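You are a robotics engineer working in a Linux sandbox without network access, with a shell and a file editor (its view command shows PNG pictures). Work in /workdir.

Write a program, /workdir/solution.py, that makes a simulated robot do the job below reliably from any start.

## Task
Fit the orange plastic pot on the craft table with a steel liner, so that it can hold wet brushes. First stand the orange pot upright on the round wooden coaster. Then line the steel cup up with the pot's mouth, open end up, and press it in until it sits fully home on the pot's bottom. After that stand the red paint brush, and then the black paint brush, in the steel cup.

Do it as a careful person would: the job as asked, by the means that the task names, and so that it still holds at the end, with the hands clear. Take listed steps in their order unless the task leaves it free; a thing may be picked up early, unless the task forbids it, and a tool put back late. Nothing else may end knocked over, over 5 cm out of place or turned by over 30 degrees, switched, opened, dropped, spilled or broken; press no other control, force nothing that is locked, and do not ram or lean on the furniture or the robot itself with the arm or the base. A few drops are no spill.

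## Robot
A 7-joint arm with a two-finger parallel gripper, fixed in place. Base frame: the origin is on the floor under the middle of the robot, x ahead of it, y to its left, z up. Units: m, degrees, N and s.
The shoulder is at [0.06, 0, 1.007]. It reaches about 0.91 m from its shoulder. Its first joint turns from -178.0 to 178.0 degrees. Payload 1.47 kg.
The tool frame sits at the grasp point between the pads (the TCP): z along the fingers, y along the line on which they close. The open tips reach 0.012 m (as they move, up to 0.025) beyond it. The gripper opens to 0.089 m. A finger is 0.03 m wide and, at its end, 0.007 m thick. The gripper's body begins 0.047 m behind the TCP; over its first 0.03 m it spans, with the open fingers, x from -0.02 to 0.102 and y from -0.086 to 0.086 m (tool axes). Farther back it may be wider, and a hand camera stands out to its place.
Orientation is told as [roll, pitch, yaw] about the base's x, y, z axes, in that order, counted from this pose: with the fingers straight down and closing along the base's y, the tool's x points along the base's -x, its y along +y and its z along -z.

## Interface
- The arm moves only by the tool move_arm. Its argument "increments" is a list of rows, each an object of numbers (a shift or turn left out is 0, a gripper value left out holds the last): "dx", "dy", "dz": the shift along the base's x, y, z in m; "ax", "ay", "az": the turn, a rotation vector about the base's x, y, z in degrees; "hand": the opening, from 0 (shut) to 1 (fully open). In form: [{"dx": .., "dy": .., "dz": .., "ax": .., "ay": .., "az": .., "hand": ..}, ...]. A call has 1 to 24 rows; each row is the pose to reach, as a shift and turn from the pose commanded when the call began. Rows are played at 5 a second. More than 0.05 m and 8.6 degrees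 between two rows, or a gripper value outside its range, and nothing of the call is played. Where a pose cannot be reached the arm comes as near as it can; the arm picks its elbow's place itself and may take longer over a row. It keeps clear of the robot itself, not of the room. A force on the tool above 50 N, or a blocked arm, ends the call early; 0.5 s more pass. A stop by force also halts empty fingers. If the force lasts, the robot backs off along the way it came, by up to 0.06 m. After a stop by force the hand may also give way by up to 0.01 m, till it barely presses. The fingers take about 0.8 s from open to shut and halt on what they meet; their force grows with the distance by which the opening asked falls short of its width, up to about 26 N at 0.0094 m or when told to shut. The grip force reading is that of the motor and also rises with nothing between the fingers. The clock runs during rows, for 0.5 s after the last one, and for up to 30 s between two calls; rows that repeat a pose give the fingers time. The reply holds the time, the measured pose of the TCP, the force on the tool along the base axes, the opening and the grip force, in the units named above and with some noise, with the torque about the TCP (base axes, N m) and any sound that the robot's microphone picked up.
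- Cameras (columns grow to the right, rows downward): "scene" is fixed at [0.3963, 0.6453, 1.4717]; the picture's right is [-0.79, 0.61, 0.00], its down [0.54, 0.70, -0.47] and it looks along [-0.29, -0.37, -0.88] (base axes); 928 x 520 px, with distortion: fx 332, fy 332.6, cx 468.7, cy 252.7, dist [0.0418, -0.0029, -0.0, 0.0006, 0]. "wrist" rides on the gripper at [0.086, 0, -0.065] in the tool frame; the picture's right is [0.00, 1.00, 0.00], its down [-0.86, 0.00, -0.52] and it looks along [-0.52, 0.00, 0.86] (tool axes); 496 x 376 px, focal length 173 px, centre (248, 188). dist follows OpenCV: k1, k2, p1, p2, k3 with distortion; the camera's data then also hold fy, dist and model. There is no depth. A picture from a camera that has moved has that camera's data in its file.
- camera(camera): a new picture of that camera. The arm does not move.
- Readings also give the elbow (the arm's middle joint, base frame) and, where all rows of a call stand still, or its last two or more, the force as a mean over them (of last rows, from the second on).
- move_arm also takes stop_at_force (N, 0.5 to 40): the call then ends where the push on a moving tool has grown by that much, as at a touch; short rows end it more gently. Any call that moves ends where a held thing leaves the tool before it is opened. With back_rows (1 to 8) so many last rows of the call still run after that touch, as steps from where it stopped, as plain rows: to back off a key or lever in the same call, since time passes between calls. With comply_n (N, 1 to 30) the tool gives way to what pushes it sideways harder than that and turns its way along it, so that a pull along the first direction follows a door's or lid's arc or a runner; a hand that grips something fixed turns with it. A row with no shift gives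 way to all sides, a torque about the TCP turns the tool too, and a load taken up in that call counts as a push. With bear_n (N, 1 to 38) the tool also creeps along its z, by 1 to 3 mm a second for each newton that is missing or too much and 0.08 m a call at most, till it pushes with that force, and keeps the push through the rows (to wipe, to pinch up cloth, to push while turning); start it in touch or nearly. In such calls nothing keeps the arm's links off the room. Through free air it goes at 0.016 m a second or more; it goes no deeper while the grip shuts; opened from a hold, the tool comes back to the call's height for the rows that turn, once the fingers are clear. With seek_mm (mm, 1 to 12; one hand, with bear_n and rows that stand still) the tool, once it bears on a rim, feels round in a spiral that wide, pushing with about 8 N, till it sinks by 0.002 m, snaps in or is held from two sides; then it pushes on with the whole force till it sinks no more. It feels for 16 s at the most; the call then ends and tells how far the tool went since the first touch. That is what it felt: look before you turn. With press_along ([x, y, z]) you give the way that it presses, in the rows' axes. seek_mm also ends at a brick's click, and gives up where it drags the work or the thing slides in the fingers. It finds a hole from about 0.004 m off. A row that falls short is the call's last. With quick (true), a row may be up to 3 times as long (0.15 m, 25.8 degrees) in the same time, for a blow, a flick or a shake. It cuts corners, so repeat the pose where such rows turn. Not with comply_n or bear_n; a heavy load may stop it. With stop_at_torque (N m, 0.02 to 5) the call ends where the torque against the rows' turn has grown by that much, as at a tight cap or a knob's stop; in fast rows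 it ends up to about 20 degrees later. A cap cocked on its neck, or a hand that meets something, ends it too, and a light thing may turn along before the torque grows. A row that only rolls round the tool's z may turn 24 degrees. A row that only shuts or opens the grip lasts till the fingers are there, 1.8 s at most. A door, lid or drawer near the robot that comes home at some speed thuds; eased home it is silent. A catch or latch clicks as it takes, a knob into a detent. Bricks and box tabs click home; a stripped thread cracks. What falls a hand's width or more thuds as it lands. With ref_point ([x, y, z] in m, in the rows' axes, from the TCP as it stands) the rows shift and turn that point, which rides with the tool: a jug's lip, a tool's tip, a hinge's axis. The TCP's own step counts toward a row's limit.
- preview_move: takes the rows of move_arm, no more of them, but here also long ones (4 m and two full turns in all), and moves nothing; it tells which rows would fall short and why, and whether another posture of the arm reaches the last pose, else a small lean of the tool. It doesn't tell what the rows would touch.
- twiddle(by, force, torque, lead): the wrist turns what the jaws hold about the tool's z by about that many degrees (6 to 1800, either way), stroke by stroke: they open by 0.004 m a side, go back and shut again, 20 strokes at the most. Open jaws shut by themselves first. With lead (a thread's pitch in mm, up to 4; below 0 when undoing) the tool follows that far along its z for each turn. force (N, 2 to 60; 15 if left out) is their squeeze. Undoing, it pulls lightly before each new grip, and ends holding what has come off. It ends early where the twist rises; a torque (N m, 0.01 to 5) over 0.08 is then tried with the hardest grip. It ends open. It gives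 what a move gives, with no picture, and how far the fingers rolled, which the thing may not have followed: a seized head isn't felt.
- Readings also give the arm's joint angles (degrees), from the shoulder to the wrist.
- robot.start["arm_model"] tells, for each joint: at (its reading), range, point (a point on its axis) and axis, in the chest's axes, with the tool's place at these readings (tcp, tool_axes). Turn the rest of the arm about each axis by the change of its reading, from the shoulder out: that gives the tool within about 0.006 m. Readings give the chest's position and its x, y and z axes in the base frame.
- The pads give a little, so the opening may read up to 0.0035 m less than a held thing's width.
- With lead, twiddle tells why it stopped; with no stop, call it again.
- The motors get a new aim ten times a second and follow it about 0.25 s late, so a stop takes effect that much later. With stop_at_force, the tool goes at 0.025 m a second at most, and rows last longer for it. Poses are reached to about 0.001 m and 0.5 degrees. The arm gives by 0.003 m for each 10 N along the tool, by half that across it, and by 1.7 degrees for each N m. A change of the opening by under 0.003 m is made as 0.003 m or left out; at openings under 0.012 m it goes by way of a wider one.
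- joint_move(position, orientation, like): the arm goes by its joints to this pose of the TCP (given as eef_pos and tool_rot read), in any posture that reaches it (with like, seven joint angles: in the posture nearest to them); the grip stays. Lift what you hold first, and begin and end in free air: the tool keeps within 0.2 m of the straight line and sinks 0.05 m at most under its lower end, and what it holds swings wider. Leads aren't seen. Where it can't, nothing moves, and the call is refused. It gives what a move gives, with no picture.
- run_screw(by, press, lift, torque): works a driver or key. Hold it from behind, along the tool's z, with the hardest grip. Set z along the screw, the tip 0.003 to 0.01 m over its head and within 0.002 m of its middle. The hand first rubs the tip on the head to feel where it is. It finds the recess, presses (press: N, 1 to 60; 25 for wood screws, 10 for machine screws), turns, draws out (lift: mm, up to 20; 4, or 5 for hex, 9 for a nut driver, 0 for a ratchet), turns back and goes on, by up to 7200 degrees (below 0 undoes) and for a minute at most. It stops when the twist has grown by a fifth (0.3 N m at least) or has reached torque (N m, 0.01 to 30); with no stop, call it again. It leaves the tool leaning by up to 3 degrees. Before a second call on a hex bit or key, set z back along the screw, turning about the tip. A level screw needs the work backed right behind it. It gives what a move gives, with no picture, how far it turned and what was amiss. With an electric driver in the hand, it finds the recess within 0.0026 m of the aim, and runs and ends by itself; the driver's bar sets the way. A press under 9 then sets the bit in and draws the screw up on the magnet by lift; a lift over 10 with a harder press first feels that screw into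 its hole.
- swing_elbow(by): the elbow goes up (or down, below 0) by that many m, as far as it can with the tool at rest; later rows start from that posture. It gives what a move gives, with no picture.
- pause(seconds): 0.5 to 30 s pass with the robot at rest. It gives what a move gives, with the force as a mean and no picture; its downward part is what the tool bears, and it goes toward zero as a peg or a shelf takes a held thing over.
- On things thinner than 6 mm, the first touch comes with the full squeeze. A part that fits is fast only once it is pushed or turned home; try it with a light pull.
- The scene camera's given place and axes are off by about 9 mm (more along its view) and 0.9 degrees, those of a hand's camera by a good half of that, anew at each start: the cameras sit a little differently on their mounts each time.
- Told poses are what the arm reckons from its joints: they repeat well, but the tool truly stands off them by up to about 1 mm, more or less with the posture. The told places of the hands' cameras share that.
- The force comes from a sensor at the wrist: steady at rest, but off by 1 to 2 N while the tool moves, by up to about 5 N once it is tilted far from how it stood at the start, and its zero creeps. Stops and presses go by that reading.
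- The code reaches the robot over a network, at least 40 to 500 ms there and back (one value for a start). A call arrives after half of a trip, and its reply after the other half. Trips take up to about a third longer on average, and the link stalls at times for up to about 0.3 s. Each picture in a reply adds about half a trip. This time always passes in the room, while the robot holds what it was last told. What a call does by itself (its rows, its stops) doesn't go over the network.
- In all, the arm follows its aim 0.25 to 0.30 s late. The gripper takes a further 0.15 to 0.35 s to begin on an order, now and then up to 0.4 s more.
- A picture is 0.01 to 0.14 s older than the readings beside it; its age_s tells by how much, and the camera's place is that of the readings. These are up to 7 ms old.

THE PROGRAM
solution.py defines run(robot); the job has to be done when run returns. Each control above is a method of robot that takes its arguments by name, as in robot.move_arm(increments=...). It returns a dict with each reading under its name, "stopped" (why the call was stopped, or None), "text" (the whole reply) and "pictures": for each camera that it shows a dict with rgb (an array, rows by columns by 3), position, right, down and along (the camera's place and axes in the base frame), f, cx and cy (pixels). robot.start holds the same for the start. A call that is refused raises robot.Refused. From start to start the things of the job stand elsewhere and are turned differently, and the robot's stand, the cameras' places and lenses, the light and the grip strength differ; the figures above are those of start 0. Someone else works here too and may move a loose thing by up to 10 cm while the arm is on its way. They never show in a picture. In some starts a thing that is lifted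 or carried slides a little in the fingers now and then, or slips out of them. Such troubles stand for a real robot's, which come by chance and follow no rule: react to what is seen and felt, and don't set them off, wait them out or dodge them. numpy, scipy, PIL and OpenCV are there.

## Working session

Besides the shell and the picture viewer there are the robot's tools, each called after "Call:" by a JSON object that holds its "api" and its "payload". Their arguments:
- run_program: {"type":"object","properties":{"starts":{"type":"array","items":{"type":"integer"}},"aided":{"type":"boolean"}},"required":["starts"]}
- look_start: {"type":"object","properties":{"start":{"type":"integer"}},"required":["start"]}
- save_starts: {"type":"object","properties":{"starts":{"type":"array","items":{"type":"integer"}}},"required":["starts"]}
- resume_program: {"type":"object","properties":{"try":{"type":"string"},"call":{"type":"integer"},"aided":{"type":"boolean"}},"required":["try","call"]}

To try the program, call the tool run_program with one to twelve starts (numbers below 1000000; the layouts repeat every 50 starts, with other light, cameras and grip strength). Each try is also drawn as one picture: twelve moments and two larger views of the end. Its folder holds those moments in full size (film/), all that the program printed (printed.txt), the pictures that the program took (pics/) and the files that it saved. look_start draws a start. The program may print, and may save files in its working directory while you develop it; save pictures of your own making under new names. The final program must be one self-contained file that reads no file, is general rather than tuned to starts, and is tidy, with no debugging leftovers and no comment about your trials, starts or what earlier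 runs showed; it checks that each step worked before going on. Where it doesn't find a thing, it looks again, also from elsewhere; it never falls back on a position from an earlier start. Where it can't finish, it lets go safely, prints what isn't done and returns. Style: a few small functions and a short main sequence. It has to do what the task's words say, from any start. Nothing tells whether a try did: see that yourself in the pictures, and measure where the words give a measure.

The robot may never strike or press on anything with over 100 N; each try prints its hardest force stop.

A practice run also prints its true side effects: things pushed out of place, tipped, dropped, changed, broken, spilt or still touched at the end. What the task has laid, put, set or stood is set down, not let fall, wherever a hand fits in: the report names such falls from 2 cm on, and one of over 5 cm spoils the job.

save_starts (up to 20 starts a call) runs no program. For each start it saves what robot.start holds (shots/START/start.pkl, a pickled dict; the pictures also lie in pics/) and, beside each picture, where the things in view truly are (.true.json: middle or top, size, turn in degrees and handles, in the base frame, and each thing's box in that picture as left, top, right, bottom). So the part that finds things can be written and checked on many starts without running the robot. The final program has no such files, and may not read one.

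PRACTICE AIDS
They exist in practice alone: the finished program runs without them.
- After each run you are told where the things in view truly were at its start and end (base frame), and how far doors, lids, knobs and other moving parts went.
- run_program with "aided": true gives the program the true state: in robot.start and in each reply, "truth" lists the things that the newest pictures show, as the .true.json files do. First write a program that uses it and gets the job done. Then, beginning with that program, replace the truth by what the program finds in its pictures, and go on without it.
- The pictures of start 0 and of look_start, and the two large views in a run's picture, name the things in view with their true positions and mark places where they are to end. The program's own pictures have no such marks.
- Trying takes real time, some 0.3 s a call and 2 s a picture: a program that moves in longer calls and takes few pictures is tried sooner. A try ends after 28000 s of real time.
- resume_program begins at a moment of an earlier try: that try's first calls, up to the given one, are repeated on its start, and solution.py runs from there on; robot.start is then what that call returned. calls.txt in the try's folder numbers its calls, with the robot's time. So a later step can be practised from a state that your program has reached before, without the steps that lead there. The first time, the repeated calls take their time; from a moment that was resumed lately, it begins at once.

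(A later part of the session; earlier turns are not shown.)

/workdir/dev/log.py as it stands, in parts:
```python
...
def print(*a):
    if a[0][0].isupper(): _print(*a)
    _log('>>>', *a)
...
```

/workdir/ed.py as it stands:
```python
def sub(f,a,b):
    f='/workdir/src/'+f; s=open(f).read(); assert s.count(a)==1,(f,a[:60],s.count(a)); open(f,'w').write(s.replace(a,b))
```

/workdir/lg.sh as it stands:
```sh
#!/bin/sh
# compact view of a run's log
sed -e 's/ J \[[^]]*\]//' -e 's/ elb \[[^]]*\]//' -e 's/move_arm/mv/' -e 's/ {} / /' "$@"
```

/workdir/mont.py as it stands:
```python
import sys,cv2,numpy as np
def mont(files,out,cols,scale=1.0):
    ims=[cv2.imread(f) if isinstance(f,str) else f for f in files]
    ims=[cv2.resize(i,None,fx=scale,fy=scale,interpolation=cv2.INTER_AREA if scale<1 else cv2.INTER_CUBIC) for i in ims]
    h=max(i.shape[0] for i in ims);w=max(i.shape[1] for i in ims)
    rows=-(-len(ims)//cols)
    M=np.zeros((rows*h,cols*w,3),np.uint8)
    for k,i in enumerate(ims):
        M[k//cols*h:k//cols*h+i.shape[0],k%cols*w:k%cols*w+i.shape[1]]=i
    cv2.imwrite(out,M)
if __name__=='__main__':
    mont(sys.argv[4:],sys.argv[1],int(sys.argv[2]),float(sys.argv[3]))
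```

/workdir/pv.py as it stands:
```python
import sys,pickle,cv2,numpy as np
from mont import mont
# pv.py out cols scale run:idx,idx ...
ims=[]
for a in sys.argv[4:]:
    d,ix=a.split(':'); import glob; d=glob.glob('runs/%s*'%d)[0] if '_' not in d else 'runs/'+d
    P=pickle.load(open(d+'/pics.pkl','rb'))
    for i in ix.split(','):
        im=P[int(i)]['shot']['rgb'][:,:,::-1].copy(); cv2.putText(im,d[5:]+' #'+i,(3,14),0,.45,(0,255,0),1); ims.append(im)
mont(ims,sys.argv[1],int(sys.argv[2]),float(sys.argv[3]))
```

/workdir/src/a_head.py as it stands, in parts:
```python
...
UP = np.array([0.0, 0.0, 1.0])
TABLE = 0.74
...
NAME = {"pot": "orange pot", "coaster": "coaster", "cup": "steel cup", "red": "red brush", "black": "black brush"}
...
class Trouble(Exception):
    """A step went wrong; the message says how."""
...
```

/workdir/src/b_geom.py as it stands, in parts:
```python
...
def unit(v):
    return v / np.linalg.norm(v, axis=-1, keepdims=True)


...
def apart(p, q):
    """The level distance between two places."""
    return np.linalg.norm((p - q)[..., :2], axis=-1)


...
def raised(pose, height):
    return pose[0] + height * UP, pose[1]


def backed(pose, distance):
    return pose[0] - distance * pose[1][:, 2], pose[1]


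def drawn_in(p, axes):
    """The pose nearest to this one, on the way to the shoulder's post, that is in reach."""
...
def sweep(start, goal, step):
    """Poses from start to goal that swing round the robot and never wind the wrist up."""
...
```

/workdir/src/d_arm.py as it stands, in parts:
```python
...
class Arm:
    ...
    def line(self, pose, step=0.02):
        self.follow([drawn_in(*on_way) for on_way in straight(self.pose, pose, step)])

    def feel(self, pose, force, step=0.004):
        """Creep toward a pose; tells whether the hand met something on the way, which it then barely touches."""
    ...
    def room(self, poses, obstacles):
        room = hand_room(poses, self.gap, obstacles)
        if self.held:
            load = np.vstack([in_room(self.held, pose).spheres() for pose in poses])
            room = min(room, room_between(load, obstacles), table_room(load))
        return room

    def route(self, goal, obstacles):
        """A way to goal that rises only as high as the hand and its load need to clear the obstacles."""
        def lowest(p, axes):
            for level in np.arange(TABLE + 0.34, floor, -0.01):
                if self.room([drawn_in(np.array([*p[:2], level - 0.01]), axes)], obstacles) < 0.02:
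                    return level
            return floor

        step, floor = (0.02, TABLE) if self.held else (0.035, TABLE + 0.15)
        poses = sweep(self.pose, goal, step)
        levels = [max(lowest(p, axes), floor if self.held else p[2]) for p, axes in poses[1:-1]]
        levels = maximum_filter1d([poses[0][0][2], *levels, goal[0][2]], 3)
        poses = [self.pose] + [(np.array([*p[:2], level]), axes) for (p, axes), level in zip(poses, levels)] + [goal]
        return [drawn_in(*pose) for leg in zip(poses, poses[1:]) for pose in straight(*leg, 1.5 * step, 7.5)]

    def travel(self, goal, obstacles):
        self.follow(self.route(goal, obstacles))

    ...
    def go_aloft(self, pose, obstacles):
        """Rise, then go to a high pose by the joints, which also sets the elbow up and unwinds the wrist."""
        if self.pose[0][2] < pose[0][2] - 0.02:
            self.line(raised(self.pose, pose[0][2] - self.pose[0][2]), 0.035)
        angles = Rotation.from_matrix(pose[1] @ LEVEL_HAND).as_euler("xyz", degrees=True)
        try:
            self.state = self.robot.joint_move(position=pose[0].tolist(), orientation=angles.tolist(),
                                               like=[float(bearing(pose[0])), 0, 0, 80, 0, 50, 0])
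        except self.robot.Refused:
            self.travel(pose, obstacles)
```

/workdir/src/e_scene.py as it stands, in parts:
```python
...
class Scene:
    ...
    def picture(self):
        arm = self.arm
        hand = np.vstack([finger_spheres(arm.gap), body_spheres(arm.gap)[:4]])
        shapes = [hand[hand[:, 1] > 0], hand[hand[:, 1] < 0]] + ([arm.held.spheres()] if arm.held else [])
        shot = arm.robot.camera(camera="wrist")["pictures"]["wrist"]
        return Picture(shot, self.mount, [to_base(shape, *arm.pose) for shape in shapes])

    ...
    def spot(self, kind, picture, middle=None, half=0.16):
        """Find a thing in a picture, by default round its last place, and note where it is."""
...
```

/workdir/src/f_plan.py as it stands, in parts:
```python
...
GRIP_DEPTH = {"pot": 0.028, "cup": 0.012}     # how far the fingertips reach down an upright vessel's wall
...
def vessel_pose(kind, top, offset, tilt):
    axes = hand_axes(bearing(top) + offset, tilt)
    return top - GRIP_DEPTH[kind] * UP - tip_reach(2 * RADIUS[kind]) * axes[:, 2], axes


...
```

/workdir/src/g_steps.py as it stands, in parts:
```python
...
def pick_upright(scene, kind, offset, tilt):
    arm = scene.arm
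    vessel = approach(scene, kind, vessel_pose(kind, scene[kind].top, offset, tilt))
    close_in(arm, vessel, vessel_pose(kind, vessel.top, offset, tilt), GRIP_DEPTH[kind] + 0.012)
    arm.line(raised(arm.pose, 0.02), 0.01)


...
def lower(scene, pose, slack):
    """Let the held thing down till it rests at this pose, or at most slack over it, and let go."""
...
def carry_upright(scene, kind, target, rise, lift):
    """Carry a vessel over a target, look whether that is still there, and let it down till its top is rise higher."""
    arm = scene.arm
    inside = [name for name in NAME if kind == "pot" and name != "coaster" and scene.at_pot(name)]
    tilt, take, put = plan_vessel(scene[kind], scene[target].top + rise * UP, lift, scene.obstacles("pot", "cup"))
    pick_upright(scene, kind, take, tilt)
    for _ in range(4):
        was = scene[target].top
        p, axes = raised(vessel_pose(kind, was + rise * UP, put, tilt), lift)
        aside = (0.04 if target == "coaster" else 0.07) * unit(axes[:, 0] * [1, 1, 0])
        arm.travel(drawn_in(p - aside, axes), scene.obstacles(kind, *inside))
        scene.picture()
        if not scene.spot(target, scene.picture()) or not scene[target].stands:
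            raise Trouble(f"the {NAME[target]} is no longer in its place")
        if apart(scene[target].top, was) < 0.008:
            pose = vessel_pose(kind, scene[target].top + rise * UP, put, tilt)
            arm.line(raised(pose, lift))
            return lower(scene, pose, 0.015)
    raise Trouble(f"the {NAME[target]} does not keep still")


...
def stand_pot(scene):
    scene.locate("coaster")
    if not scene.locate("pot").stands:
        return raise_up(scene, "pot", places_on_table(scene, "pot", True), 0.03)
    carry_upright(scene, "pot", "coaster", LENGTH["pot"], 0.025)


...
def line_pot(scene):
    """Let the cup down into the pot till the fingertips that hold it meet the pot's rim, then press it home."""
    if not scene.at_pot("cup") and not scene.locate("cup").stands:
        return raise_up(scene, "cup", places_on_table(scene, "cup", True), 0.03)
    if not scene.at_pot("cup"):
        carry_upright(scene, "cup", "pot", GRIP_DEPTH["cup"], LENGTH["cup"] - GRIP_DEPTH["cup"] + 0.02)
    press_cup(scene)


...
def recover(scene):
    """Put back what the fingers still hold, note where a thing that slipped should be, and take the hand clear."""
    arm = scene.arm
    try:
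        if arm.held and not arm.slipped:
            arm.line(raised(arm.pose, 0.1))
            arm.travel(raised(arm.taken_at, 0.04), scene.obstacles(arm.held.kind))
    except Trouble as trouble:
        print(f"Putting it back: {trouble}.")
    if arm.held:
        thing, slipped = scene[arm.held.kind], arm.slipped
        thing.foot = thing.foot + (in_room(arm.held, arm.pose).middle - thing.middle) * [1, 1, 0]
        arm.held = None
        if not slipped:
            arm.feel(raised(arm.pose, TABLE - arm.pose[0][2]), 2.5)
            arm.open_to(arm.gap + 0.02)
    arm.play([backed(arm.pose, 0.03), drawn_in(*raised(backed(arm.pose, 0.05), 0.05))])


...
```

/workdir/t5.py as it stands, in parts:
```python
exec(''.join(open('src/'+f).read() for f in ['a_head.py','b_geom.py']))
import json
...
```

```bash
cd /workdir && ./lg.sh runs/020_start62/log.txt | grep -v -E ' mv |joint_move|preview' | cut -c1-150 | sed -n '/mount/,$p' | head -75; echo; ./lg.sh runs/020_start77/log.txt | sed -n '/mount/,$p' | cut -c1-190 | head -48
```

```text
     mount [3, 3, 3] [-0.4  2.2 -0.6] [-0.25  0.63  0.62] 1.5
13 PICTURE 5
     spot coaster 1.00 [0.5487 0.4349 0.746 ] r52.9  err 1.2
15 PICTURE 6
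     spot pot 1.00 [0.2705 0.8152 0.7875] r40.1  err 0.5
17 PICTURE 7
     spot pot 0.99 [0.2708 0.8155 0.7875] r39.9  err 0.5
25 PICTURE 8
     near hand pencil cup [-0.0121  0.0009  0.0315] off [0.8 0.7 1. ] tilt 1 want 0
26 PICTURE 9
     near hand pencil cup [-0.0121  0.0009  0.0315] off [0.8 0.7 1. ] tilt 1 want 0
     spot coaster None  
>>> Trying to stand the pot on the coaster: the coaster is no longer in its place.
35 PICTURE 10
     spot pot 1.00 [0.2705 0.8162 0.7875] r40.2  err 1.0
37 PICTURE 11
     spot coaster 0.99 [0.5486 0.4349 0.746 ] r52.8  err 1.2
39 PICTURE 12
     spot pot 1.00 [0.2708 0.8164 0.7875] r40.2  err 0.7
41 PICTURE 13
     spot pot 0.98 [0.271  0.8165 0.7875] r39.9  err 0.5
48 PICTURE 14
     near hand pencil cup [-0.012  -0.0001  0.0305] off [ 0.2 -0.1  0.1] tilt 0 want 0
49 PICTURE 15
     near hand pencil cup [-0.012  -0.0001  0.0305] off [ 0.2 -0.1  0.1] tilt 0 want 0
     spot coaster None  
>>> Trying to stand the pot on the coaster: the coaster is no longer in its place.
58 PICTURE 16
     spot pot 1.00 [0.2706 0.8162 0.7875] r40.2  err 0.9
60 PICTURE 17
     spot coaster 1.00 [0.5486 0.435  0.746 ] r53.0  err 1.1
62 PICTURE 18
     spot pot 1.00 [0.2702 0.8164 0.7875] r40.1  err 1.0
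64 PICTURE 19
     spot pot 0.99 [0.2707 0.8169 0.7875] r39.9  err 0.3
71 PICTURE 20
     near hand pencil cup [-0.0169 -0.0004  0.0335] off [-3.4 -0.3  2.7] tilt 3 want 0
72 PICTURE 21
     near hand pencil cup [-0.0169 -0.0004  0.0335] off [-3.4 -0.3  2.7] tilt 3 want 0
     spot coaster None  
>>> Trying to stand the pot on the coaster: the coaster is no longer in its place.
81 PICTURE 22
     spot pot 1.00 [0.2709 0.8165 0.7875] r40.0  err 0.5
83 PICTURE 23
     spot coaster 0.99 [0.5484 0.435  0.746 ] r53.0  err 1.2
85 PICTURE 24
     spot pot 1.00 [0.2709 0.8169 0.7875] r40.1  err 0.1
87 PICTURE 25
     spot pot 0.99 [0.271  0.8171 0.7875] r40.0  err 0.1
94 PICTURE 26
     near hand pencil cup [-0.015   0.001   0.0326] off [-2.4  1.   2.3] tilt 1 want 1
95 PICTURE 27
     near hand pencil cup [-0.0145  0.0003  0.0331] off [-1.9  0.3  2.7] tilt 1 want 1
     spot coaster None  
>>> Trying to stand the pot on the coaster: the coaster is no longer in its place.
>>> Putting it back: the orange pot slipped out of the fingers.
103 PICTURE 28
     spot pot 0.98 [0.3595 0.7427 0.7782] r0.0 [ 0.93 -0.36  0.04] err 1.5
105 PICTURE 29
     spot coaster 0.99 [0.5484 0.4349 0.746 ] r52.7  err 1.3
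107 PICTURE 30
     spot pot 0.99 [0.3608 0.7426 0.7782] r0.0 [ 0.93 -0.35  0.04] err 0.4
109 PICTURE 31
     spot pot 0.98 [0.3603 0.7431 0.7782] r0.0 [ 0.94 -0.35  0.04] err 0.7
>>> carry pot (0.07100000000000001, 25, 30, 180) [ 28. -26. -79.] [  1. -63.   1.]
117 PICTURE 32
     near hand pencil cup [-0.0202 -0.0006  0.0125] off [ 0.6 -0.6 -0.9] tilt 89 want 88
120 PICTURE 33
     near hand pencil cup [-0.0212  0.0002  0.0127] off [-0.5  0.2 -0.7] tilt 2 want 0
>>> lower pot True 0.2
126 PICTURE 34
     spot pot 1.00 [0.2662 0.7269 0.7875] r40.1  err 0.8
128 PICTURE 35
     spot coaster 1.00 [0.5486 0.4349 0.746 ] r52.9  err 1.2
130 PICTURE 36

     mount [5, 3, 5] [ 0.3 -3.1  8.6] [0.44 0.   0.04] 1.37
17 mv 4 t 30.8 [0.6201, 0.1835, 1.0406] gap 0.0887 F [0.2, -0.9, -0.9]  
18 joint_move 0 t 33.2 [0.6663, 0.0255, 1.041] gap 0.0887 F [-0.2, -1.2, -0.3]  
19 PICTURE 8
     spot coaster 0.97 [0.7617 0.029  0.746 ] r52.8  err 1.1
20 joint_move 0 t 35.4 [0.4943, 0.2131, 1.0406] gap 0.0887 F [0.1, -1.1, -0.7]  
21 PICTURE 9
     spot pot 0.86 [0.5822 0.2552 0.7875] r40.0  err 0.3
22 mv 11 t 38.6 [0.5771, 0.253, 0.8719] gap 0.0887 F [0.1, -0.6, 0.0]  
23 PICTURE 10
     spot pot 1.00 [0.5817 0.2552 0.7875] r40.1  err 0.4
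24 mv 2 t 40.0 [0.5772, 0.2533, 0.8629] gap 0.0887 F [0.3, -0.2, 0.2]  
25 mv 10 {'stop_at_force': 3} t 42.7 [0.5812, 0.2542, 0.8224] gap 0.0887 F [0.3, -0.1, 0.2]  
26 mv 1 t 44.8 [0.5811, 0.2542, 0.8226] gap 0.0785 F [0.3, -0.2, 0.0]  
27 mv 4 t 46.3 [0.5802, 0.2548, 0.8428] gap 0.0785 F [0.6, -0.2, 0.6]  
28 mv 18 t 50.7 [0.7213, 0.0268, 0.8584] gap 0.0785 F [0.3, -0.1, -1.1]  
29 PICTURE 11
     near hand pencil cup [-0.0029 -0.0001  0.0553] off [-0.8  0.6 20.3] tilt 0 want 0
30 PICTURE 12
     near hand pencil cup [-0.0029 -0.0001  0.0553] off [-0.8  0.6 20.3] tilt 0 want 0
     spot coaster 0.60 [0.7627 0.0302 0.746 ] r54.1  err 0.7
31 mv 4 t 52.7 [0.7608, 0.0298, 0.8601] gap 0.0779 F [0.6, -0.7, -1.0]  
32 mv 10 {'stop_at_force': 2.5} t 53.8 [0.7609, 0.0301, 0.8601] gap 0.0779 F [0.2, -0.3, 0.0] stopped in row 2: the force on the tool changed by as much as was asked; the commanded pose now 
>>> lower pot True 25.7
>>> Trying to stand the pot on the coaster: the orange pot did not come to rest where it should.
33 mv 6 t 55.7 [0.7609, 0.0299, 0.9605] gap 0.0779 F [0.0, -0.4, -1.4]  
34 mv 22 t 60.9 [0.5813, 0.254, 0.8623] gap 0.0779 F [0.3, -0.4, -1.1]  
35 mv 24 {'stop_at_force': 2.5} t 62.8 [0.5819, 0.2543, 0.8485] gap 0.0779 F [0.2, -1.0, 0.6] stopped in row 6: the force on the tool changed by as much as was asked; the commanded pose now 
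36 mv 1 t 64.1 [0.582, 0.2543, 0.8485] gap 0.0887 F [0.3, -0.8, 0.5]  
37 mv 4 t 65.6 [0.5776, 0.2525, 0.948] gap 0.0887 F [0.4, -0.5, 0.0]  
38 mv 4 t 67.1 [0.5773, 0.2527, 1.041] gap 0.0887 F [0.4, -0.5, 0.1]  
39 mv 7 t 69.4 [0.4632, 0.1962, 1.0405] gap 0.0887 F [0.6, -0.6, -0.7]  
40 PICTURE 13
     spot pot 0.91 [0.5839 0.2546 0.7875] r40.0  err 1.0
41 joint_move 0 t 71.3 [0.6708, 0.0251, 1.0401] gap 0.0887 F [0.1, -1.2, 0.0]  
42 PICTURE 14
     spot coaster 0.96 [0.7619 0.0292 0.746 ] r53.0  err 0.8
43 joint_move 0 t 73.9 [0.502, 0.2138, 1.0407] gap 0.0887 F [0.2, -0.9, -0.7]  
44 PICTURE 15
     spot pot 0.80 [0.5838 0.2547 0.7875] r39.9  err 0.9
45 mv 11 t 77.9 [0.5785, 0.2525, 0.8725] gap 0.0887 F [0.6, -0.3, 0.3]  
46 PICTURE 16
     spot pot 1.00 [0.583  0.2551 0.7875] r40.1  err 0.1
47 mv 2 t 79.3 [0.5784, 0.2538, 0.8623] gap 0.0887 F [0.1, -0.4, -0.2]  
48 mv 10 {'stop_at_force': 3} t 82.0 [0.5812, 0.2536, 0.8221] gap 0.0887 F [0.1, -0.2, 0.2]  
49 mv 1 t 84.1 [0.5811, 0.2537, 0.8222] gap 0.0776 F [0.0, 0.1, 0.4]  
50 mv 4 t 85.6 [0.5815, 0.2537, 0.8423] gap 0.0776 F [0.5, -0.4, -1.4]  
51 mv 18 t 90.0 [0.7204, 0.0275, 0.8593] gap 0.0776 F [0.4, -0.5, -1.3]  
```

```bash
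cd /workdir && ./lg.sh runs/020_start74/log.txt | grep -B8 -A8 'no longer' | cut -c1-170; grep -h -E '>>> (lower|press)' runs/020_start*/log.txt | sort | awk '{printf "%s; ", $0}' | sed 's/>>> //g'; grep -h 'near hand' runs/020_start*/log.txt | sed 's/.*off \[//;s/\]//' | awk '{m=0;for(i=1;i<=3;i++){a=$i<0?-$i:$i; if(a>m)m=a}; if(m>3)print}'
```

```text
58 PICTURE 16
     spot red 1.00 [0.6272 0.2712 0.7453] r0.0 [ 0.99 -0.11  0.  ] err 2.0
59 preview every row is in reach
>>> carry red (0.135, 0, 0, 180) [  0.  -0. -30.] [ -7. -73.  -4.]
60 mv 1 t 102.0 [0.5562, 0.227, 1.0412] gap 0.0282 F [-0.1, 0.4, 0.7]  
61 mv 11 t 104.9 [0.6625, 0.267, 0.814] gap 0.0282 F [-0.4, 0.1, -0.5]  
62 PICTURE 17
     spot red None  
>>> Trying to stand the red brush in the cup: the red brush is no longer in its place.
63 mv 4 t 107.0 [0.6622, 0.2674, 0.915] gap 0.0282 F [-0.1, -0.3, -0.2]  
64 mv 1 t 109.0 [0.6622, 0.2673, 0.9145] gap 0.0883 F [-0.1, -0.3, -0.4]  
65 mv 5 t 110.8 [0.6536, 0.2633, 1.0412] gap 0.0883 F [-0.4, 0.0, 0.1]  
66 joint_move 0 t 113.4 [0.2785, 0.447, 1.0408] gap 0.0883 F [-0.9, 0.7, 1.1]  
67 PICTURE 18
     spot pot 0.86 [0.3362 0.5649 0.7995] r40.4  err 1.1
     spot coaster 0.96 [0.3351 0.5613 0.746 ] r53.6  err 2.7
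     spot cup 1.00 [0.3362 0.5649 0.7935] r0.0  err 2.1
lower black True 0.9; lower black True 1.2; lower black True 1.4; lower black True 1.6; lower black True 1.7; lower black True 1.9; lower black True 2.0; lower black True 2.1; lower black True 2.3; lower black True 2.3; lower black True 2.7; lower black True 2.7; lower cup True 0.6; lower cup True 1.0; lower cup True 1.1; lower cup True 1.1; lower cup True 1.5; lower cup True 2.0; lower cup True 3.3; lower cup True 3.3; lower cup True 4.6; lower cup True 5.6; lower pot True -0.1; lower pot True 0.0; lower pot True 0.2; lower pot True 0.2; lower pot True 0.5; lower pot True 0.5; lower pot True 0.5; lower pot True 0.7; lower pot True 1.0; lower pot True 1.3; lower pot True 15.7; lower pot True 25.7; lower pot True 7.3; lower red True 1.4; lower red True 2.2; lower red True 2.4; lower red True 2.5; lower red True 2.7; lower red True 2.9; lower red True 3.2; lower red True 3.5; lower red True 3.5; lower red True 4.0; press 0 15 True -0.2 [-0.5, -0.2, 1.2]; press 0 15 True -0.3 [-0.4, 0.2, 1.1]; press 0 15 True -0.3 [-0.5, -0.2, 1.4]; press 0 15 True -0.3 [-0.8, 0.1, 1.4]; press 0 15 True -0.3 [0.2, 0.2, 0.8]; press 0 15 True -0.3 [0.6, -0.8, 1.3]; press 0 15 True -0.6 [-0.6, 0.5, 1.2]; press 0 15 True -1.2 [0.1, 0.1, 1.1]; press 15 15 True 0.1 [0.2, -0.5, 0.4]; press 3 15 True -0.1 [-0.2, -0.2, 0.6]; -3.4 -0.3  2.7 tilt 3 want 0
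-3.4 -0.3  2.7 tilt 3 want 0
-0.8  0.6 20.3 tilt 0 want 0
-0.8  0.6 20.3 tilt 0 want 0
-2.3  0.1 14.5 tilt 2 want 0
-2.3  0.1 14.5 tilt 2 want 0
-0.8  0.3  5.9 tilt 1 want 0
-0.8 -0.7  6.  tilt 1 want 0
```

```bash
cd /workdir && grep -A1 -h 'near hand pencil' runs/020_start*/log.txt | grep 'spot coaster'; grep -A1 -h 'near hand steel' runs/020_start*/log.txt | grep 'spot pot'; python3 pv.py m1.png 2 2 020_start62:9,15 020_start77:12 020_start74:17
```

```text
     spot coaster 0.93 [0.57   0.3543 0.746 ] r53.6  err 2.0
     spot coaster 0.83 [0.2668 0.6194 0.746 ] r54.0  err 0.5
     spot coaster 0.81 [0.4467 0.5335 0.746 ] r53.3  err 1.7
     spot coaster 0.86 [0.5115 0.62   0.746 ] r53.3  err 2.1
     spot coaster 0.56 [0.4542 0.5863 0.746 ] r53.1  err 2.0
     spot coaster 0.77 [0.5145 0.4532 0.746 ] r54.1  err 3.5
     spot coaster None  
     spot coaster None  
     spot coaster None  
     spot coaster None  
     spot coaster 0.67 [0.5489 0.4351 0.746 ] r53.1  err 0.9
     spot coaster 0.62 [0.3827 0.4639 0.746 ] r53.6  err 0.7
     spot coaster 0.62 [0.336  0.5643 0.746 ] r53.9  err 1.0
     spot coaster 0.60 [0.7627 0.0302 0.746 ] r54.1  err 0.7
     spot coaster 0.70 [0.763  0.0303 0.746 ] r54.0  err 1.0
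     spot coaster 0.61 [0.7618 0.0293 0.746 ] r53.2  err 0.7
     spot pot 0.99 [0.5697 0.3538 0.7995] r40.0  err 0.4
     spot pot 1.00 [0.267  0.6202 0.7995] r39.9  err 0.2
     spot pot 1.00 [0.447  0.5336 0.7995] r40.0  err 0.4
     spot pot 1.00 [0.5115 0.6202 0.7995] r40.0  err 0.9
     spot pot 1.00 [0.4547 0.587  0.7995] r39.9  err 1.7
     spot pot 1.00 [0.5144 0.4554 0.7995] r40.0  err 2.1
     spot pot 1.00 [0.5502 0.4355 0.7995] r40.0  err 0.5
     spot pot 1.00 [0.3823 0.4644 0.7995] r39.9  err 0.7
     spot pot 1.00 [0.3366 0.5651 0.7995] r39.8  err 0.6
     spot pot 1.00 [0.7615 0.0298 0.7995] r39.9  err 0.5
```

View /workdir/m1.png

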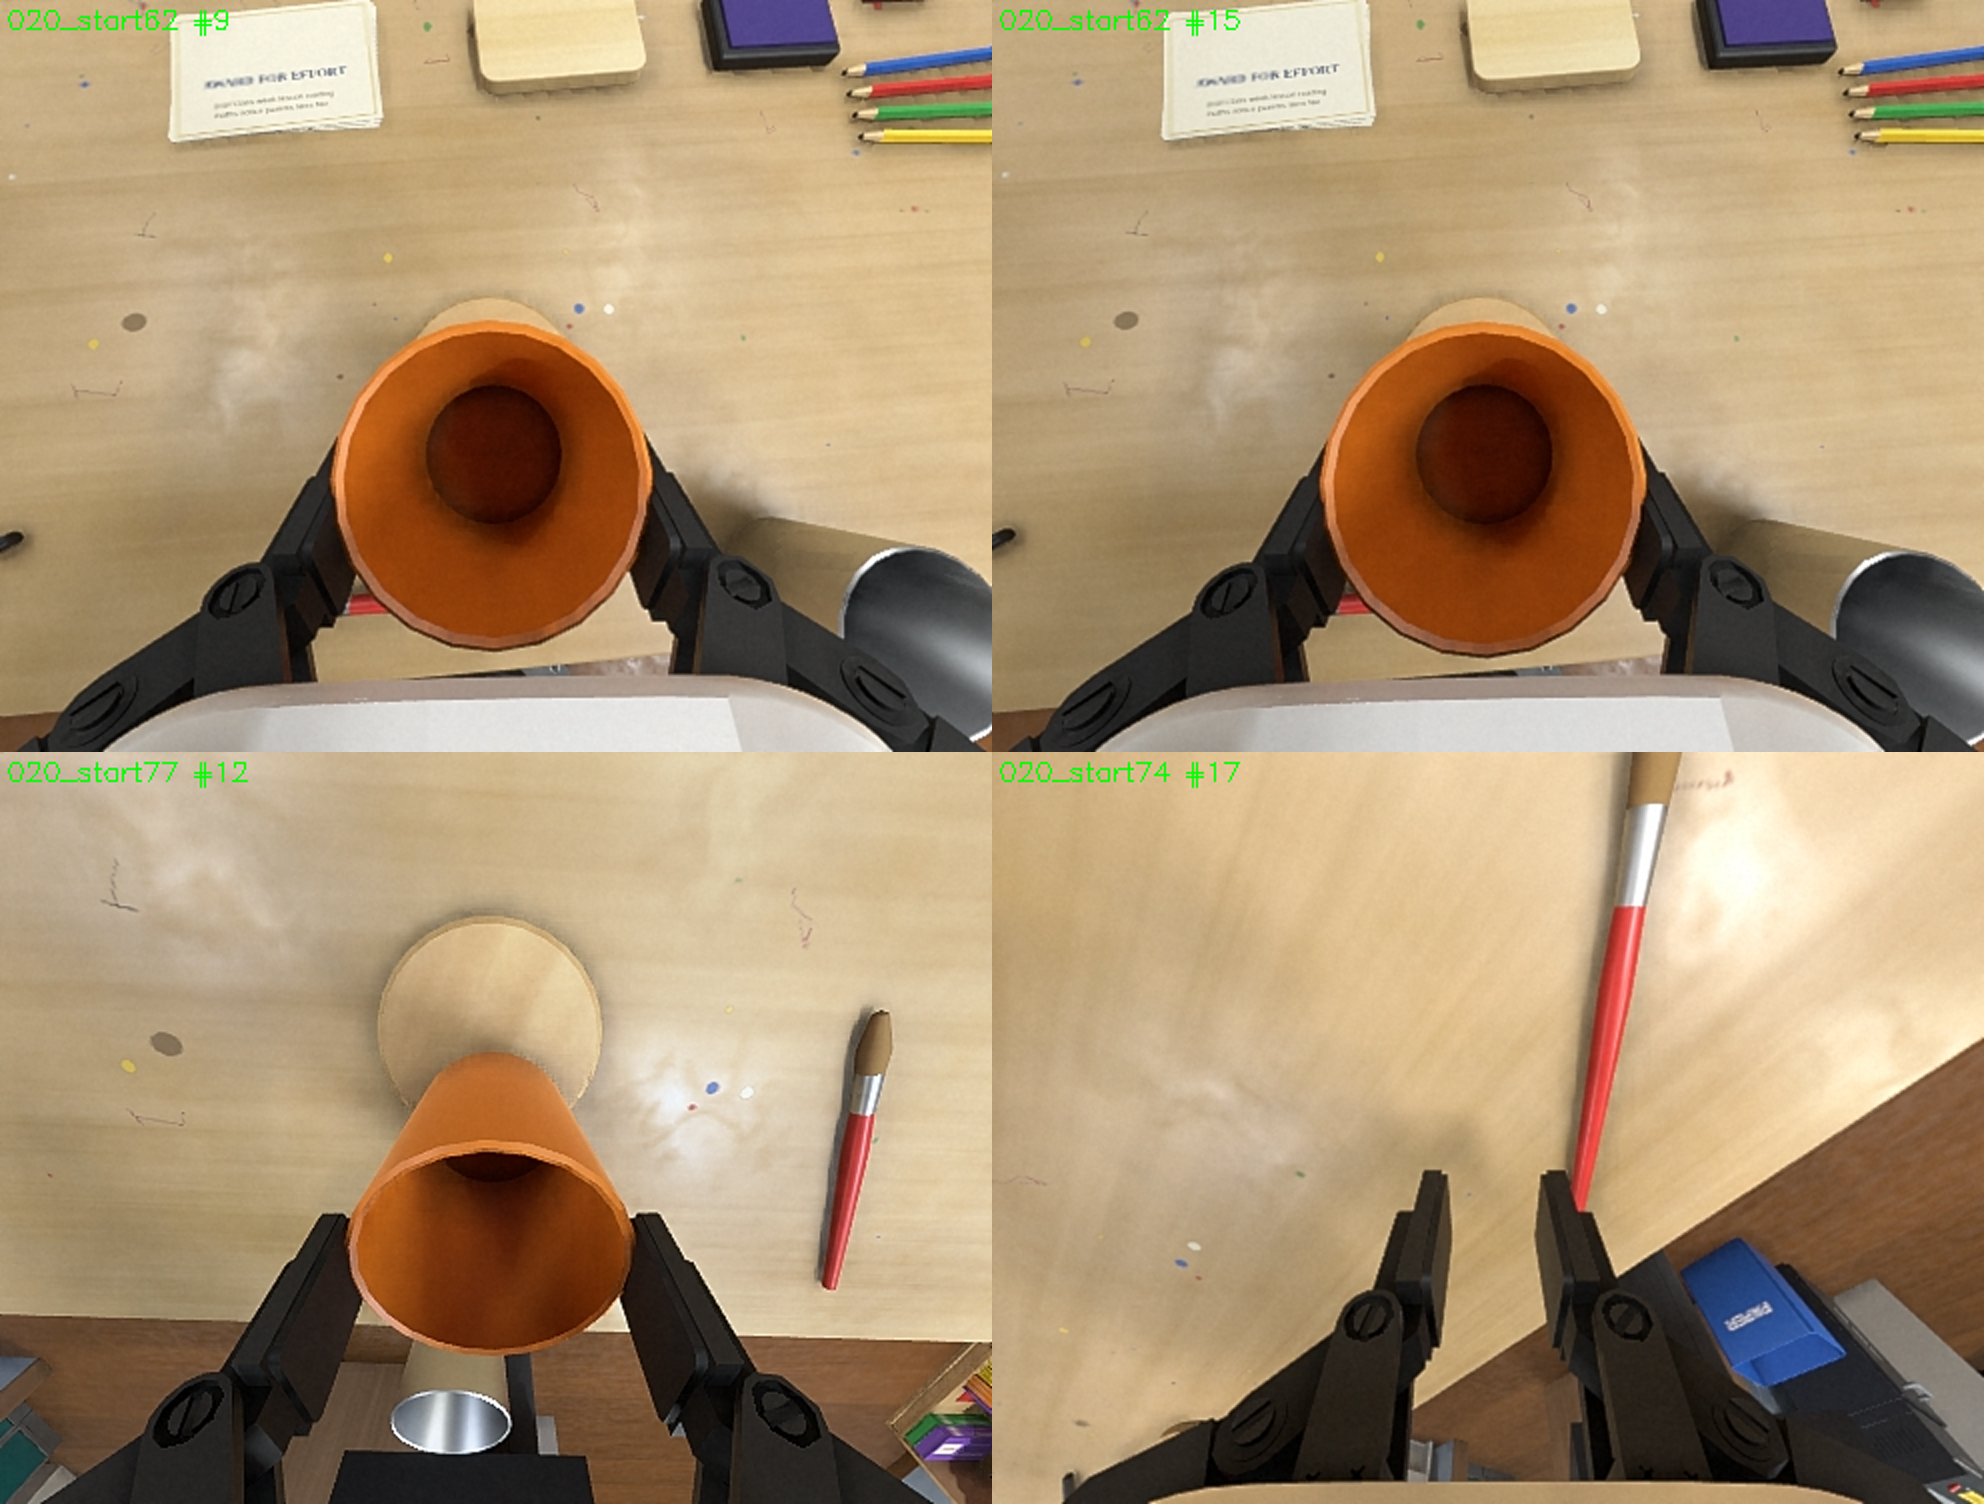

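```bash
cd /workdir && python3 - <<'E'
from ed import sub
sub('d_arm.py','''    def route(self, goal, obstacles):
        """A way to goal that rises only as high as the hand and its load need to clear the obstacles."""
        def lowest(p, axes):
            for level in np.arange(TABLE + 0.34, floor, -0.01):
                if self.room([drawn_in(np.array([*p[:2], level - 0.01]), axes)], obstacles) < 0.02:
                    return level
            return floor

        step, floor = (0.02, TABLE) if self.held else (0.035, TABLE + 0.15)
        poses = sweep(self.pose, goal, step)
        levels = [max(lowest(p, axes), floor if self.held else p[2]) for p, axes in poses[1:-1]]
        levels = maximum_filter1d([poses[0][0][2], *levels, goal[0][2]], 3)
        poses = [self.pose] + [(np.array([*p[:2], level]), axes) for (p, axes), level in zip(poses, levels)] + [goal]
''','''    def lowest(self, pose, obstacles):
        """The level down to which the hand and its load keep clear of the obstacles at this pose."""
        for level in np.arange(TABLE + 0.34, TABLE, -0.01):
            if self.room([drawn_in(*at_level(pose, level - 0.01))], obstacles) < 0.025:
                break
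        return level

    def route(self, goal, obstacles):
        """A way to goal over the obstacles; a load is carried no higher than it has to be."""
        step = 0.02 if self.held else 0.035
        poses = sweep(self.pose, goal, step)
        levels = [max(self.lowest(pose, obstacles), TABLE if self.held else max(pose[0][2], TABLE + 0.15))
                  for pose in poses[1:-1]]
        levels = maximum_filter1d([poses[0][0][2], *levels, goal[0][2]], 3)
        poses = [self.pose, *map(at_level, poses, levels), goal]
''')
sub('b_geom.py','''def backed(pose, distance):''','''def at_level(pose, level):
    return raised(pose, level - pose[0][2])


def backed(pose, distance):''')
sub('d_arm.py','''self.line(raised(self.pose, pose[0][2] - self.pose[0][2]), 0.035)''','''self.line(at_level(self.pose, pose[0][2]), 0.035)''')
sub('g_steps.py','''    arm = scene.arm
    touched = arm.feel(raised(pose, -0.008), 2.5)
    print("lower", arm.held.kind, touched, round((arm.pose[0][2] - pose[0][2]) * 1e3, 1))
    if not touched or arm.pose[0][2] > pose[0][2] + slack:
''','''    arm, above = scene.arm, scene.arm.pose
    touched = arm.feel(raised(pose, -0.008), 2.5)
    print("lower", arm.held.kind, touched, round((arm.pose[0][2] - pose[0][2]) * 1e3, 1))
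    if not touched or arm.pose[0][2] > pose[0][2] + slack:
        arm.line(above)
''')
sub('g_steps.py','''    for _ in range(4):
        was = scene[target].top
        p, axes = raised(vessel_pose(kind, was + rise * UP, put, tilt), lift)
        aside = (0.04 if target == "coaster" else 0.07) * unit(axes[:, 0] * [1, 1, 0])
        arm.travel(drawn_in(p - aside, axes), scene.obstacles(kind, *inside))
        scene.picture()
        if not scene.spot(target, scene.picture()) or not scene[target].stands:
            raise Trouble(f"the {NAME[target]} is no longer in its place")
        if apart(scene[target].top, was) < 0.008:
            pose = vessel_pose(kind, scene[target].top + rise * UP, put, tilt)
            arm.line(raised(pose, lift))
            return lower(scene, pose, 0.015)
    raise Trouble(f"the {NAME[target]} does not keep still")
''','''    for aside in 0.002 * tilt + np.array([0.07, 0.1, 0.07, 0.1]):
        was, obstacles = scene[target].top, scene.obstacles(kind, *inside)
        p, axes = raised(vessel_pose(kind, was + rise * UP, put, tilt), lift)
        look = p - aside * unit(axes[:, 0] * [1, 1, 0]), axes
        arm.travel(drawn_in(*at_level(look, max(p[2], arm.lowest(look, obstacles)))), obstacles)
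        if scene.spot(target, scene.picture()) and apart(scene[target].top, was) < 0.008:
            pose = vessel_pose(kind, scene[target].top + rise * UP, put, tilt)
            arm.travel(raised(pose, lift), obstacles)
            return lower(scene, pose, GRIP_DEPTH[kind] + 0.003)
    raise Trouble(f"the {NAME[target]} is no longer in its place")
''')
sub('g_steps.py','''LENGTH["pot"], 0.025)''','''LENGTH["pot"], 0.035)''')
sub('g_steps.py','''LENGTH["cup"] - GRIP_DEPTH["cup"] + 0.02)''','''LENGTH["cup"] - GRIP_DEPTH["cup"] + 0.025)''')
sub('g_steps.py','''            arm.line(raised(arm.pose, 0.1))
''','')
sub('g_steps.py','''arm.feel(raised(arm.pose, TABLE - arm.pose[0][2]), 2.5)''','''arm.feel(at_level(arm.pose, TABLE), 2.5)''')
E
./build.sh
```

```text
1261 solution.py
```

Call:
{"api": "run_program", "payload": {"starts": [62,77,65,66,67,68,69,70,71,72], "aided": true}}

```text
start 62: the program ran to its end; ended at 647 s after 502 calls; force stops 0; side effects: steel cup tipped; steel cup was not pressed home; picture: runs/021_start62/film.png
truly, at the start (base frame, m): pencil cup middle [0.271, 0.815, 0.788], turned -99.0 degrees; wooden coaster middle [0.549, 0.436, 0.746], turned 144.0 degrees; steel cup middle [0.576, 0.235, 0.778], turned 55.0 degrees; paint brush middle [0.434, 0.38, 0.745], turned 136.0 degrees; paint brush middle [0.21, 0.617, 0.745], turned 160.0 degrees
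truly, at the end (base frame, m): pencil cup middle [0.548, 0.434, 0.8], turned -133.0 degrees; wooden coaster middle [0.549, 0.436, 0.746], turned 144.0 degrees; steel cup middle [0.484, 0.393, 0.772], turned 43.0 degrees; paint brush middle [0.42, 0.376, 0.745], turned 129.0 degrees; paint brush middle [0.21, 0.617, 0.745], turned 160.0 degrees
truly, parts that move: glue gun stand switch turns from -12 (shut) to 12 (open) degrees: -12 at the start, -12 to -12 on the way, -12 at the end; badge press lever turns from 0 (shut) to 47 (open) degrees: -0 at the start, -0 to -0 on the way, -0 at the end; badge press ram slides from 0 (shut) to 50 (open) mm: 0 at the start, 0 to 0 on the way, 0 at the end; glue gun trigger slides from 0 (shut) to 12 (open) mm: -0 at the start, -0 to -0 on the way, -0 at the end
Trying to press the cup into the pot: the steel cup slipped out of the fingers.
Trying to press the cup into the pot: the steel cup is not to be found.
Trying to press the cup into the pot: the steel cup is not to be found.
Trying to press the cup into the pot: the steel cup is not to be found.
Trying to press the cup into the pot: the steel cup is not to be found.
Trying to press the cup into the pot: the steel cup is not to be found.
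Trying to press the cup into the pot: the steel cup is not to be found.
Trying to press the cup into the pot: the steel cup is not to be found.
Trying to press the cup into the pot: the steel cup is not to be found.
Not done: press the cup into the pot; stand the red brush in the cup; stand the black brush in the cup.

start 77: the program ran to its end; ended at 217 s after 128 calls; force stops 0; side effects: none; picture: runs/021_start77/film.png
truly, at the start (base frame, m): pencil cup middle [0.582, 0.255, 0.788], turned -149.0 degrees; wooden coaster middle [0.762, 0.03, 0.746], turned 156.0 degrees; steel cup middle [0.557, 0.044, 0.778], turned 91.0 degrees; paint brush middle [0.692, -0.19, 0.745], turned 19.0 degrees; paint brush middle [0.737, 0.477, 0.745], turned -35.0 degrees
truly, at the end (base frame, m): pencil cup middle [0.765, 0.028, 0.8], turned -173.0 degrees; wooden coaster middle [0.762, 0.03, 0.746], turned 156.0 degrees; steel cup middle [0.764, 0.029, 0.794], turned 86.0 degrees; paint brush middle [0.796, 0.031, 0.848], turned 0.0 degrees; paint brush middle [0.782, 0.002, 0.858], turned -55.0 degrees; award card middle [0.94, 0.11, 0.742], turned -86.0 degrees; award card middle [0.94, 0.11, 0.741], turned -88.0 degrees; award card middle [0.94, 0.11, 0.74], turned -90.0 degrees
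truly, parts that move: glue gun stand switch turns from -12 (shut) to 12 (open) degrees: -12 at the start, -12 to -12 on the way, -12 at the end; seal press die slides from 0 (shut) to 24 (open) mm: -0 at the start, -0 to -0 on the way, -0 at the end; seal press ram slides from 0 (shut) to 60 (open) mm: 0 at the start, 0 to 0 on the way, 0 at the end; seal press lever turns from 0 (shut) to 34 (open) degrees: -0 at the start, -0 to -0 on the way, -0 at the end; glue gun trigger slides from 0 (shut) to 12 (open) mm: -0 at the start, -0 to -0 on the way, -0 at the end
Done.

start 65: the program ran to its end; ended at 183 s after 101 calls; force stops 0; side effects: none; picture: runs/021_start65/film.png
truly, at the start (base frame, m): pencil cup middle [0.321, 0.709, 0.788], turned -144.0 degrees; wooden coaster middle [0.455, 0.565, 0.746], turned -57.0 degrees; steel cup middle [0.708, 0.387, 0.778], turned -32.0 degrees; paint brush middle [0.562, 0.282, 0.745], turned -46.0 degrees; paint brush middle [0.15, 0.699, 0.745], turned 45.0 degrees
truly, at the end (base frame, m): pencil cup middle [0.457, 0.568, 0.8], turned -159.0 degrees; wooden coaster middle [0.455, 0.565, 0.746], turned -57.0 degrees; steel cup middle [0.456, 0.567, 0.794], turned -3.0 degrees; paint brush middle [0.454, 0.599, 0.85], turned 76.0 degrees; paint brush middle [0.49, 0.562, 0.857], turned -1.0 degrees
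truly, parts that move: glue gun stand switch turns from -12 (shut) to 12 (open) degrees: -12 at the start, -12 to -12 on the way, -12 at the end; shavings drawer slides from 0 (shut) to 60 (open) mm: 0 at the start, 0 to 0 on the way, 0 at the end
Done.

start 66: the program ran to its end; ended at 179 s after 120 calls; force stops 0; side effects: none; picture: runs/021_start66/film.png
truly, at the start (base frame, m): pencil cup middle [0.256, 0.68, 0.788], turned 111.0 degrees; wooden coaster middle [0.372, 0.458, 0.746], turned 152.0 degrees; steel cup middle [0.48, 0.282, 0.778], turned 124.0 degrees; paint brush middle [0.395, 0.337, 0.745], turned 41.0 degrees; paint brush middle [0.183, 0.496, 0.745], turned 135.0 degrees
truly, at the end (base frame, m): pencil cup middle [0.373, 0.461, 0.8], turned 97.0 degrees; wooden coaster middle [0.372, 0.458, 0.746], turned 152.0 degrees; steel cup middle [0.373, 0.46, 0.794], turned 140.0 degrees; paint brush middle [0.395, 0.482, 0.849], turned 51.0 degrees; paint brush middle [0.357, 0.49, 0.857], turned 119.0 degrees
truly, parts that move: glue gun stand switch turns from -12 (shut) to 12 (open) degrees: -12 at the start, -12 to -12 on the way, -12 at the end; glue gun trigger slides from 0 (shut) to 12 (open) mm: -0 at the start, -0 to -0 on the way, -0 at the end; seal press ram slides from 0 (shut) to 60 (open) mm: 0 at the start, 0 to 0 on the way, 0 at the end
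Trying to stand the pot on the coaster: the orange pot has moved.
Done.

start 67: the program ran to its end; ended at 534 s after 298 calls; force stops 0; side effects: none; picture: runs/021_start67/film.png
truly, at the start (base frame, m): pencil cup middle [0.327, 0.624, 0.788], turned -44.0 degrees; wooden coaster middle [0.441, 0.523, 0.746], turned 18.0 degrees; steel cup middle [0.612, 0.32, 0.778], turned -86.0 degrees; paint brush middle [0.501, 0.203, 0.745], turned -64.0 degrees; paint brush middle [0.117, 0.59, 0.745], turned 109.0 degrees
truly, at the end (base frame, m): pencil cup middle [0.444, 0.524, 0.8], turned -57.0 degrees; wooden coaster middle [0.441, 0.523, 0.746], turned 18.0 degrees; paint brush middle [0.454, 0.553, 0.849], turned 80.0 degrees; paint brush middle [0.104, 0.59, 0.745], turned 110.0 degrees; greeting card middle [0.346, 0.799, 0.74], turned -47.0 degrees
truly, parts that move: glue gun stand switch turns from -12 (shut) to 12 (open) degrees: -12 at the start, -12 to -12 on the way, -12 at the end; seal press ram slides from 0 (shut) to 60 (open) mm: 0 at the start, 0 to 0 on the way, 0 at the end; glue gun trigger slides from 0 (shut) to 12 (open) mm: -0 at the start, -0 to -0 on the way, -0 at the end; seal press lever turns from 0 (shut) to 34 (open) degrees: -0 at the start, -0 to -0 on the way, -0 at the end; seal press die slides from 0 (shut) to 24 (open) mm: -0 at the start, -0 to -0 on the way, -0 at the end
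Trying to stand the black brush in the cup: the black brush did not come to rest where it should.
Trying to stand the black brush in the cup: the black brush did not come to rest where it should.
Trying to stand the black brush in the cup: the black brush did not come to rest where it should.
Trying to stand the black brush in the cup: the black brush did not come to rest where it should.
Trying to stand the black brush in the cup: the black brush did not come to rest where it should.
Trying to stand the black brush in the cup: the black brush did not come to rest where it should.
Trying to stand the black brush in the cup: the black brush did not come to rest where it should.
Trying to stand the black brush in the cup: the black brush did not come to rest where it should.
Not done: stand the black brush in the cup.

start 68: the program ran to its end; ended at 428 s after 265 calls; force stops 0; side effects: none; picture: runs/021_start68/film.png
truly, at the start (base frame, m): pencil cup middle [0.385, 0.66, 0.788], turned 58.0 degrees; wooden coaster middle [0.534, 0.517, 0.746], turned -36.0 degrees; steel cup middle [0.538, 0.275, 0.778], turned -149.0 degrees; paint brush middle [0.732, 0.358, 0.745], turned 144.0 degrees; paint brush middle [0.264, 0.634, 0.745], turned 131.0 degrees
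truly, at the end (base frame, m): pencil cup middle [0.536, 0.517, 0.8], turned 157.0 degrees; wooden coaster middle [0.535, 0.517, 0.746], turned -36.0 degrees; steel cup middle [0.536, 0.516, 0.794], turned -28.0 degrees; paint brush middle [0.55, 0.544, 0.849], turned 54.0 degrees; paint brush middle [0.568, 0.509, 0.855], turned -13.0 degrees; award card middle [0.658, 0.672, 0.742], turned -41.0 degrees; award card middle [0.658, 0.672, 0.741], turned -43.0 degrees; award card middle [0.658, 0.672, 0.74], turned -45.0 degrees
truly, parts that move: glue gun stand switch turns from -12 (shut) to 12 (open) degrees: -12 at the start, -12 to -12 on the way, -12 at the end; glue gun trigger slides from 0 (shut) to 12 (open) mm: -0 at the start, -0 to -0 on the way, -0 at the end
Trying to stand the black brush in the cup: the black brush did not come to rest where it should.
Trying to stand the black brush in the cup: the black brush did not come to rest where it should.
Trying to stand the black brush in the cup: the steel cup is not to be found.
Done.

start 69: the program ran to its end; ended at 348 s after 261 calls; force stops 0; side effects: none; picture: runs/021_start69/film.png
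truly, at the start (base frame, m): pencil cup middle [0.32, 0.644, 0.788], turned 145.0 degrees; wooden coaster middle [0.412, 0.537, 0.746], turned -139.0 degrees; steel cup middle [0.541, 0.435, 0.778], turned -22.0 degrees; paint brush middle [0.583, 0.117, 0.745], turned 6.0 degrees; paint brush middle [0.168, 0.662, 0.745], turned 77.0 degrees
truly, at the end (base frame, m): pencil cup middle [0.416, 0.54, 0.8], turned 133.0 degrees; wooden coaster middle [0.412, 0.537, 0.746], turned -139.0 degrees; steel cup middle [0.416, 0.539, 0.794], turned -3.0 degrees; paint brush middle [0.433, 0.565, 0.849], turned 58.0 degrees; paint brush middle [0.422, 0.508, 0.852], turned -102.0 degrees; greeting card middle [0.382, 0.764, 0.74], turned -47.0 degrees; award card middle [0.587, 0.601, 0.742], turned -41.0 degrees; award card middle [0.587, 0.601, 0.741], turned -43.0 degrees; award card middle [0.587, 0.601, 0.74], turned -45.0 degrees; greeting card middle [0.293, 0.852, 0.74], turned -42.0 degrees; glue gun stand switch middle [0.55, 0.811, 0.771], turned to -12.0 degrees (shut -12.0, open 12.0)
truly, parts that move: glue gun stand switch turns from -12 (shut) to 12 (open) degrees: -12 at the start, -12 to -12 on the way, -12 at the end; glue gun trigger slides from 0 (shut) to 12 (open) mm: -0 at the start, -0 to -0 on the way, -0 at the end; seal press ram slides from 0 (shut) to 60 (open) mm: 0 at the start, 0 to 0 on the way, 0 at the end; shavings drawer slides from 0 (shut) to 60 (open) mm: 0 at the start, 0 to 0 on the way, 0 at the end
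Trying to stand the red brush in the cup: the red brush slipped out of the fingers.
Trying to stand the black brush in the cup: the black brush is not to be found.
Trying to stand the black brush in the cup: the black brush is not to be found.
Trying to stand the black brush in the cup: the black brush is not to be found.
Trying to stand the black brush in the cup: the black brush is not to be found.
Done.

start 70: the program ran to its end; ended at 208 s after 133 calls; force stops 0; side effects: none; picture: runs/021_start70/film.png
truly, at the start (base frame, m): pencil cup middle [0.106, 0.703, 0.788], turned -56.0 degrees; wooden coaster middle [0.401, 0.578, 0.746], turned -26.0 degrees; steel cup middle [0.682, 0.438, 0.778], turned -33.0 degrees; paint brush middle [0.515, 0.34, 0.745], turned -123.0 degrees; paint brush middle [0.306, 0.702, 0.745], turned 32.0 degrees
truly, at the end (base frame, m): pencil cup middle [0.404, 0.58, 0.8], turned -83.0 degrees; wooden coaster middle [0.401, 0.578, 0.746], turned -26.0 degrees; steel cup middle [0.404, 0.58, 0.794], turned -21.0 degrees; paint brush middle [0.435, 0.589, 0.852], turned -11.0 degrees; paint brush middle [0.402, 0.611, 0.849], turned 88.0 degrees
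truly, parts that move: glue gun stand switch turns from -12 (shut) to 12 (open) degrees: -12 at the start, -12 to -12 on the way, -12 at the end
Trying to stand the black brush in the cup: the black brush slipped out of the fingers.
Done.

start 71: the program ran to its end; ended at 273 s after 138 calls; force stops 0; side effects: none; picture: runs/021_start71/film.png
truly, at the start (base frame, m): pencil cup middle [0.269, 0.818, 0.788], turned -111.0 degrees; wooden coaster middle [0.327, 0.693, 0.746], turned 49.0 degrees; steel cup middle [0.614, 0.221, 0.778], turned 142.0 degrees; paint brush middle [0.494, 0.571, 0.745], turned -107.0 degrees; paint brush middle [0.396, 0.462, 0.745], turned 121.0 degrees
truly, at the end (base frame, m): pencil cup middle [0.326, 0.695, 0.8], turned -113.0 degrees; wooden coaster middle [0.327, 0.693, 0.746], turned 49.0 degrees; steel cup middle [0.326, 0.693, 0.794], turned 168.0 degrees; paint brush middle [0.31, 0.722, 0.85], turned 139.0 degrees; paint brush middle [0.352, 0.713, 0.849], turned 48.0 degrees; greeting card middle [0.453, 0.834, 0.74], turned -47.0 degrees
truly, parts that move: badge die carriage slides from 0 (shut) to 90 (open) mm: 90 at the start, 90 to 90 on the way, 90 at the end; badge press lever turns from 0 (shut) to 47 (open) degrees: -0 at the start, -0 to -0 on the way, -0 at the end; badge press ram slides from 0 (shut) to 50 (open) mm: 0 at the start, 0 to 0 on the way, 0 at the end; glue gun stand switch turns from -12 (shut) to 12 (open) degrees: -12 at the start, -12 to -12 on the way, -12 at the end; glue gun trigger slides from 0 (shut) to 12 (open) mm: -0 at the start, -0 to -0 on the way, -0 at the end
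Trying to press the cup into the pot: the steel cup slipped out of the fingers.
Trying to stand the red brush in the cup: the red brush slipped out of the fingers.
Done.

start 72: the program ran to its end; ended at 259 s after 161 calls; force stops 0; side effects: none; picture: runs/021_start72/film.png
truly, at the start (base frame, m): pencil cup middle [-0.01, 0.755, 0.788], turned 1.0 degrees; wooden coaster middle [0.363, 0.585, 0.746], turned 166.0 degrees; steel cup middle [0.551, 0.401, 0.778], turned 47.0 degrees; paint brush middle [0.398, 0.326, 0.745], turned -105.0 degrees; paint brush middle [0.245, 0.609, 0.745], turned -132.0 degrees
truly, at the end (base frame, m): pencil cup middle [0.365, 0.586, 0.8], turned -37.0 degrees; wooden coaster middle [0.363, 0.586, 0.746], turned 166.0 degrees; steel cup middle [0.365, 0.584, 0.794], turned 69.0 degrees; paint brush middle [0.352, 0.614, 0.849], turned 101.0 degrees; paint brush middle [0.398, 0.587, 0.854], turned 4.0 degrees; award card middle [0.516, 0.672, 0.742], turned -41.0 degrees; award card middle [0.516, 0.672, 0.741], turned -43.0 degrees; award card middle [0.516, 0.672, 0.74], turned -45.0 degrees
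truly, parts that move: glue gun stand switch turns from -12 (shut) to 12 (open) degrees: -12 at the start, -12 to -12 on the way, -12 at the end; seal press ram slides from 0 (shut) to 60 (open) mm: 0 at the start, 0 to 0 on the way, 0 at the end; seal press die slides from 0 (shut) to 24 (open) mm: -0 at the start, -0 to -0 on the way, -0 at the end
Trying to stand the red brush in the cup: the red brush slipped out of the fingers.
Trying to stand the red brush in the cup: the fingers missed the red brush.
Trying to stand the red brush in the cup: the red brush slipped out of the fingers.
Done.
```

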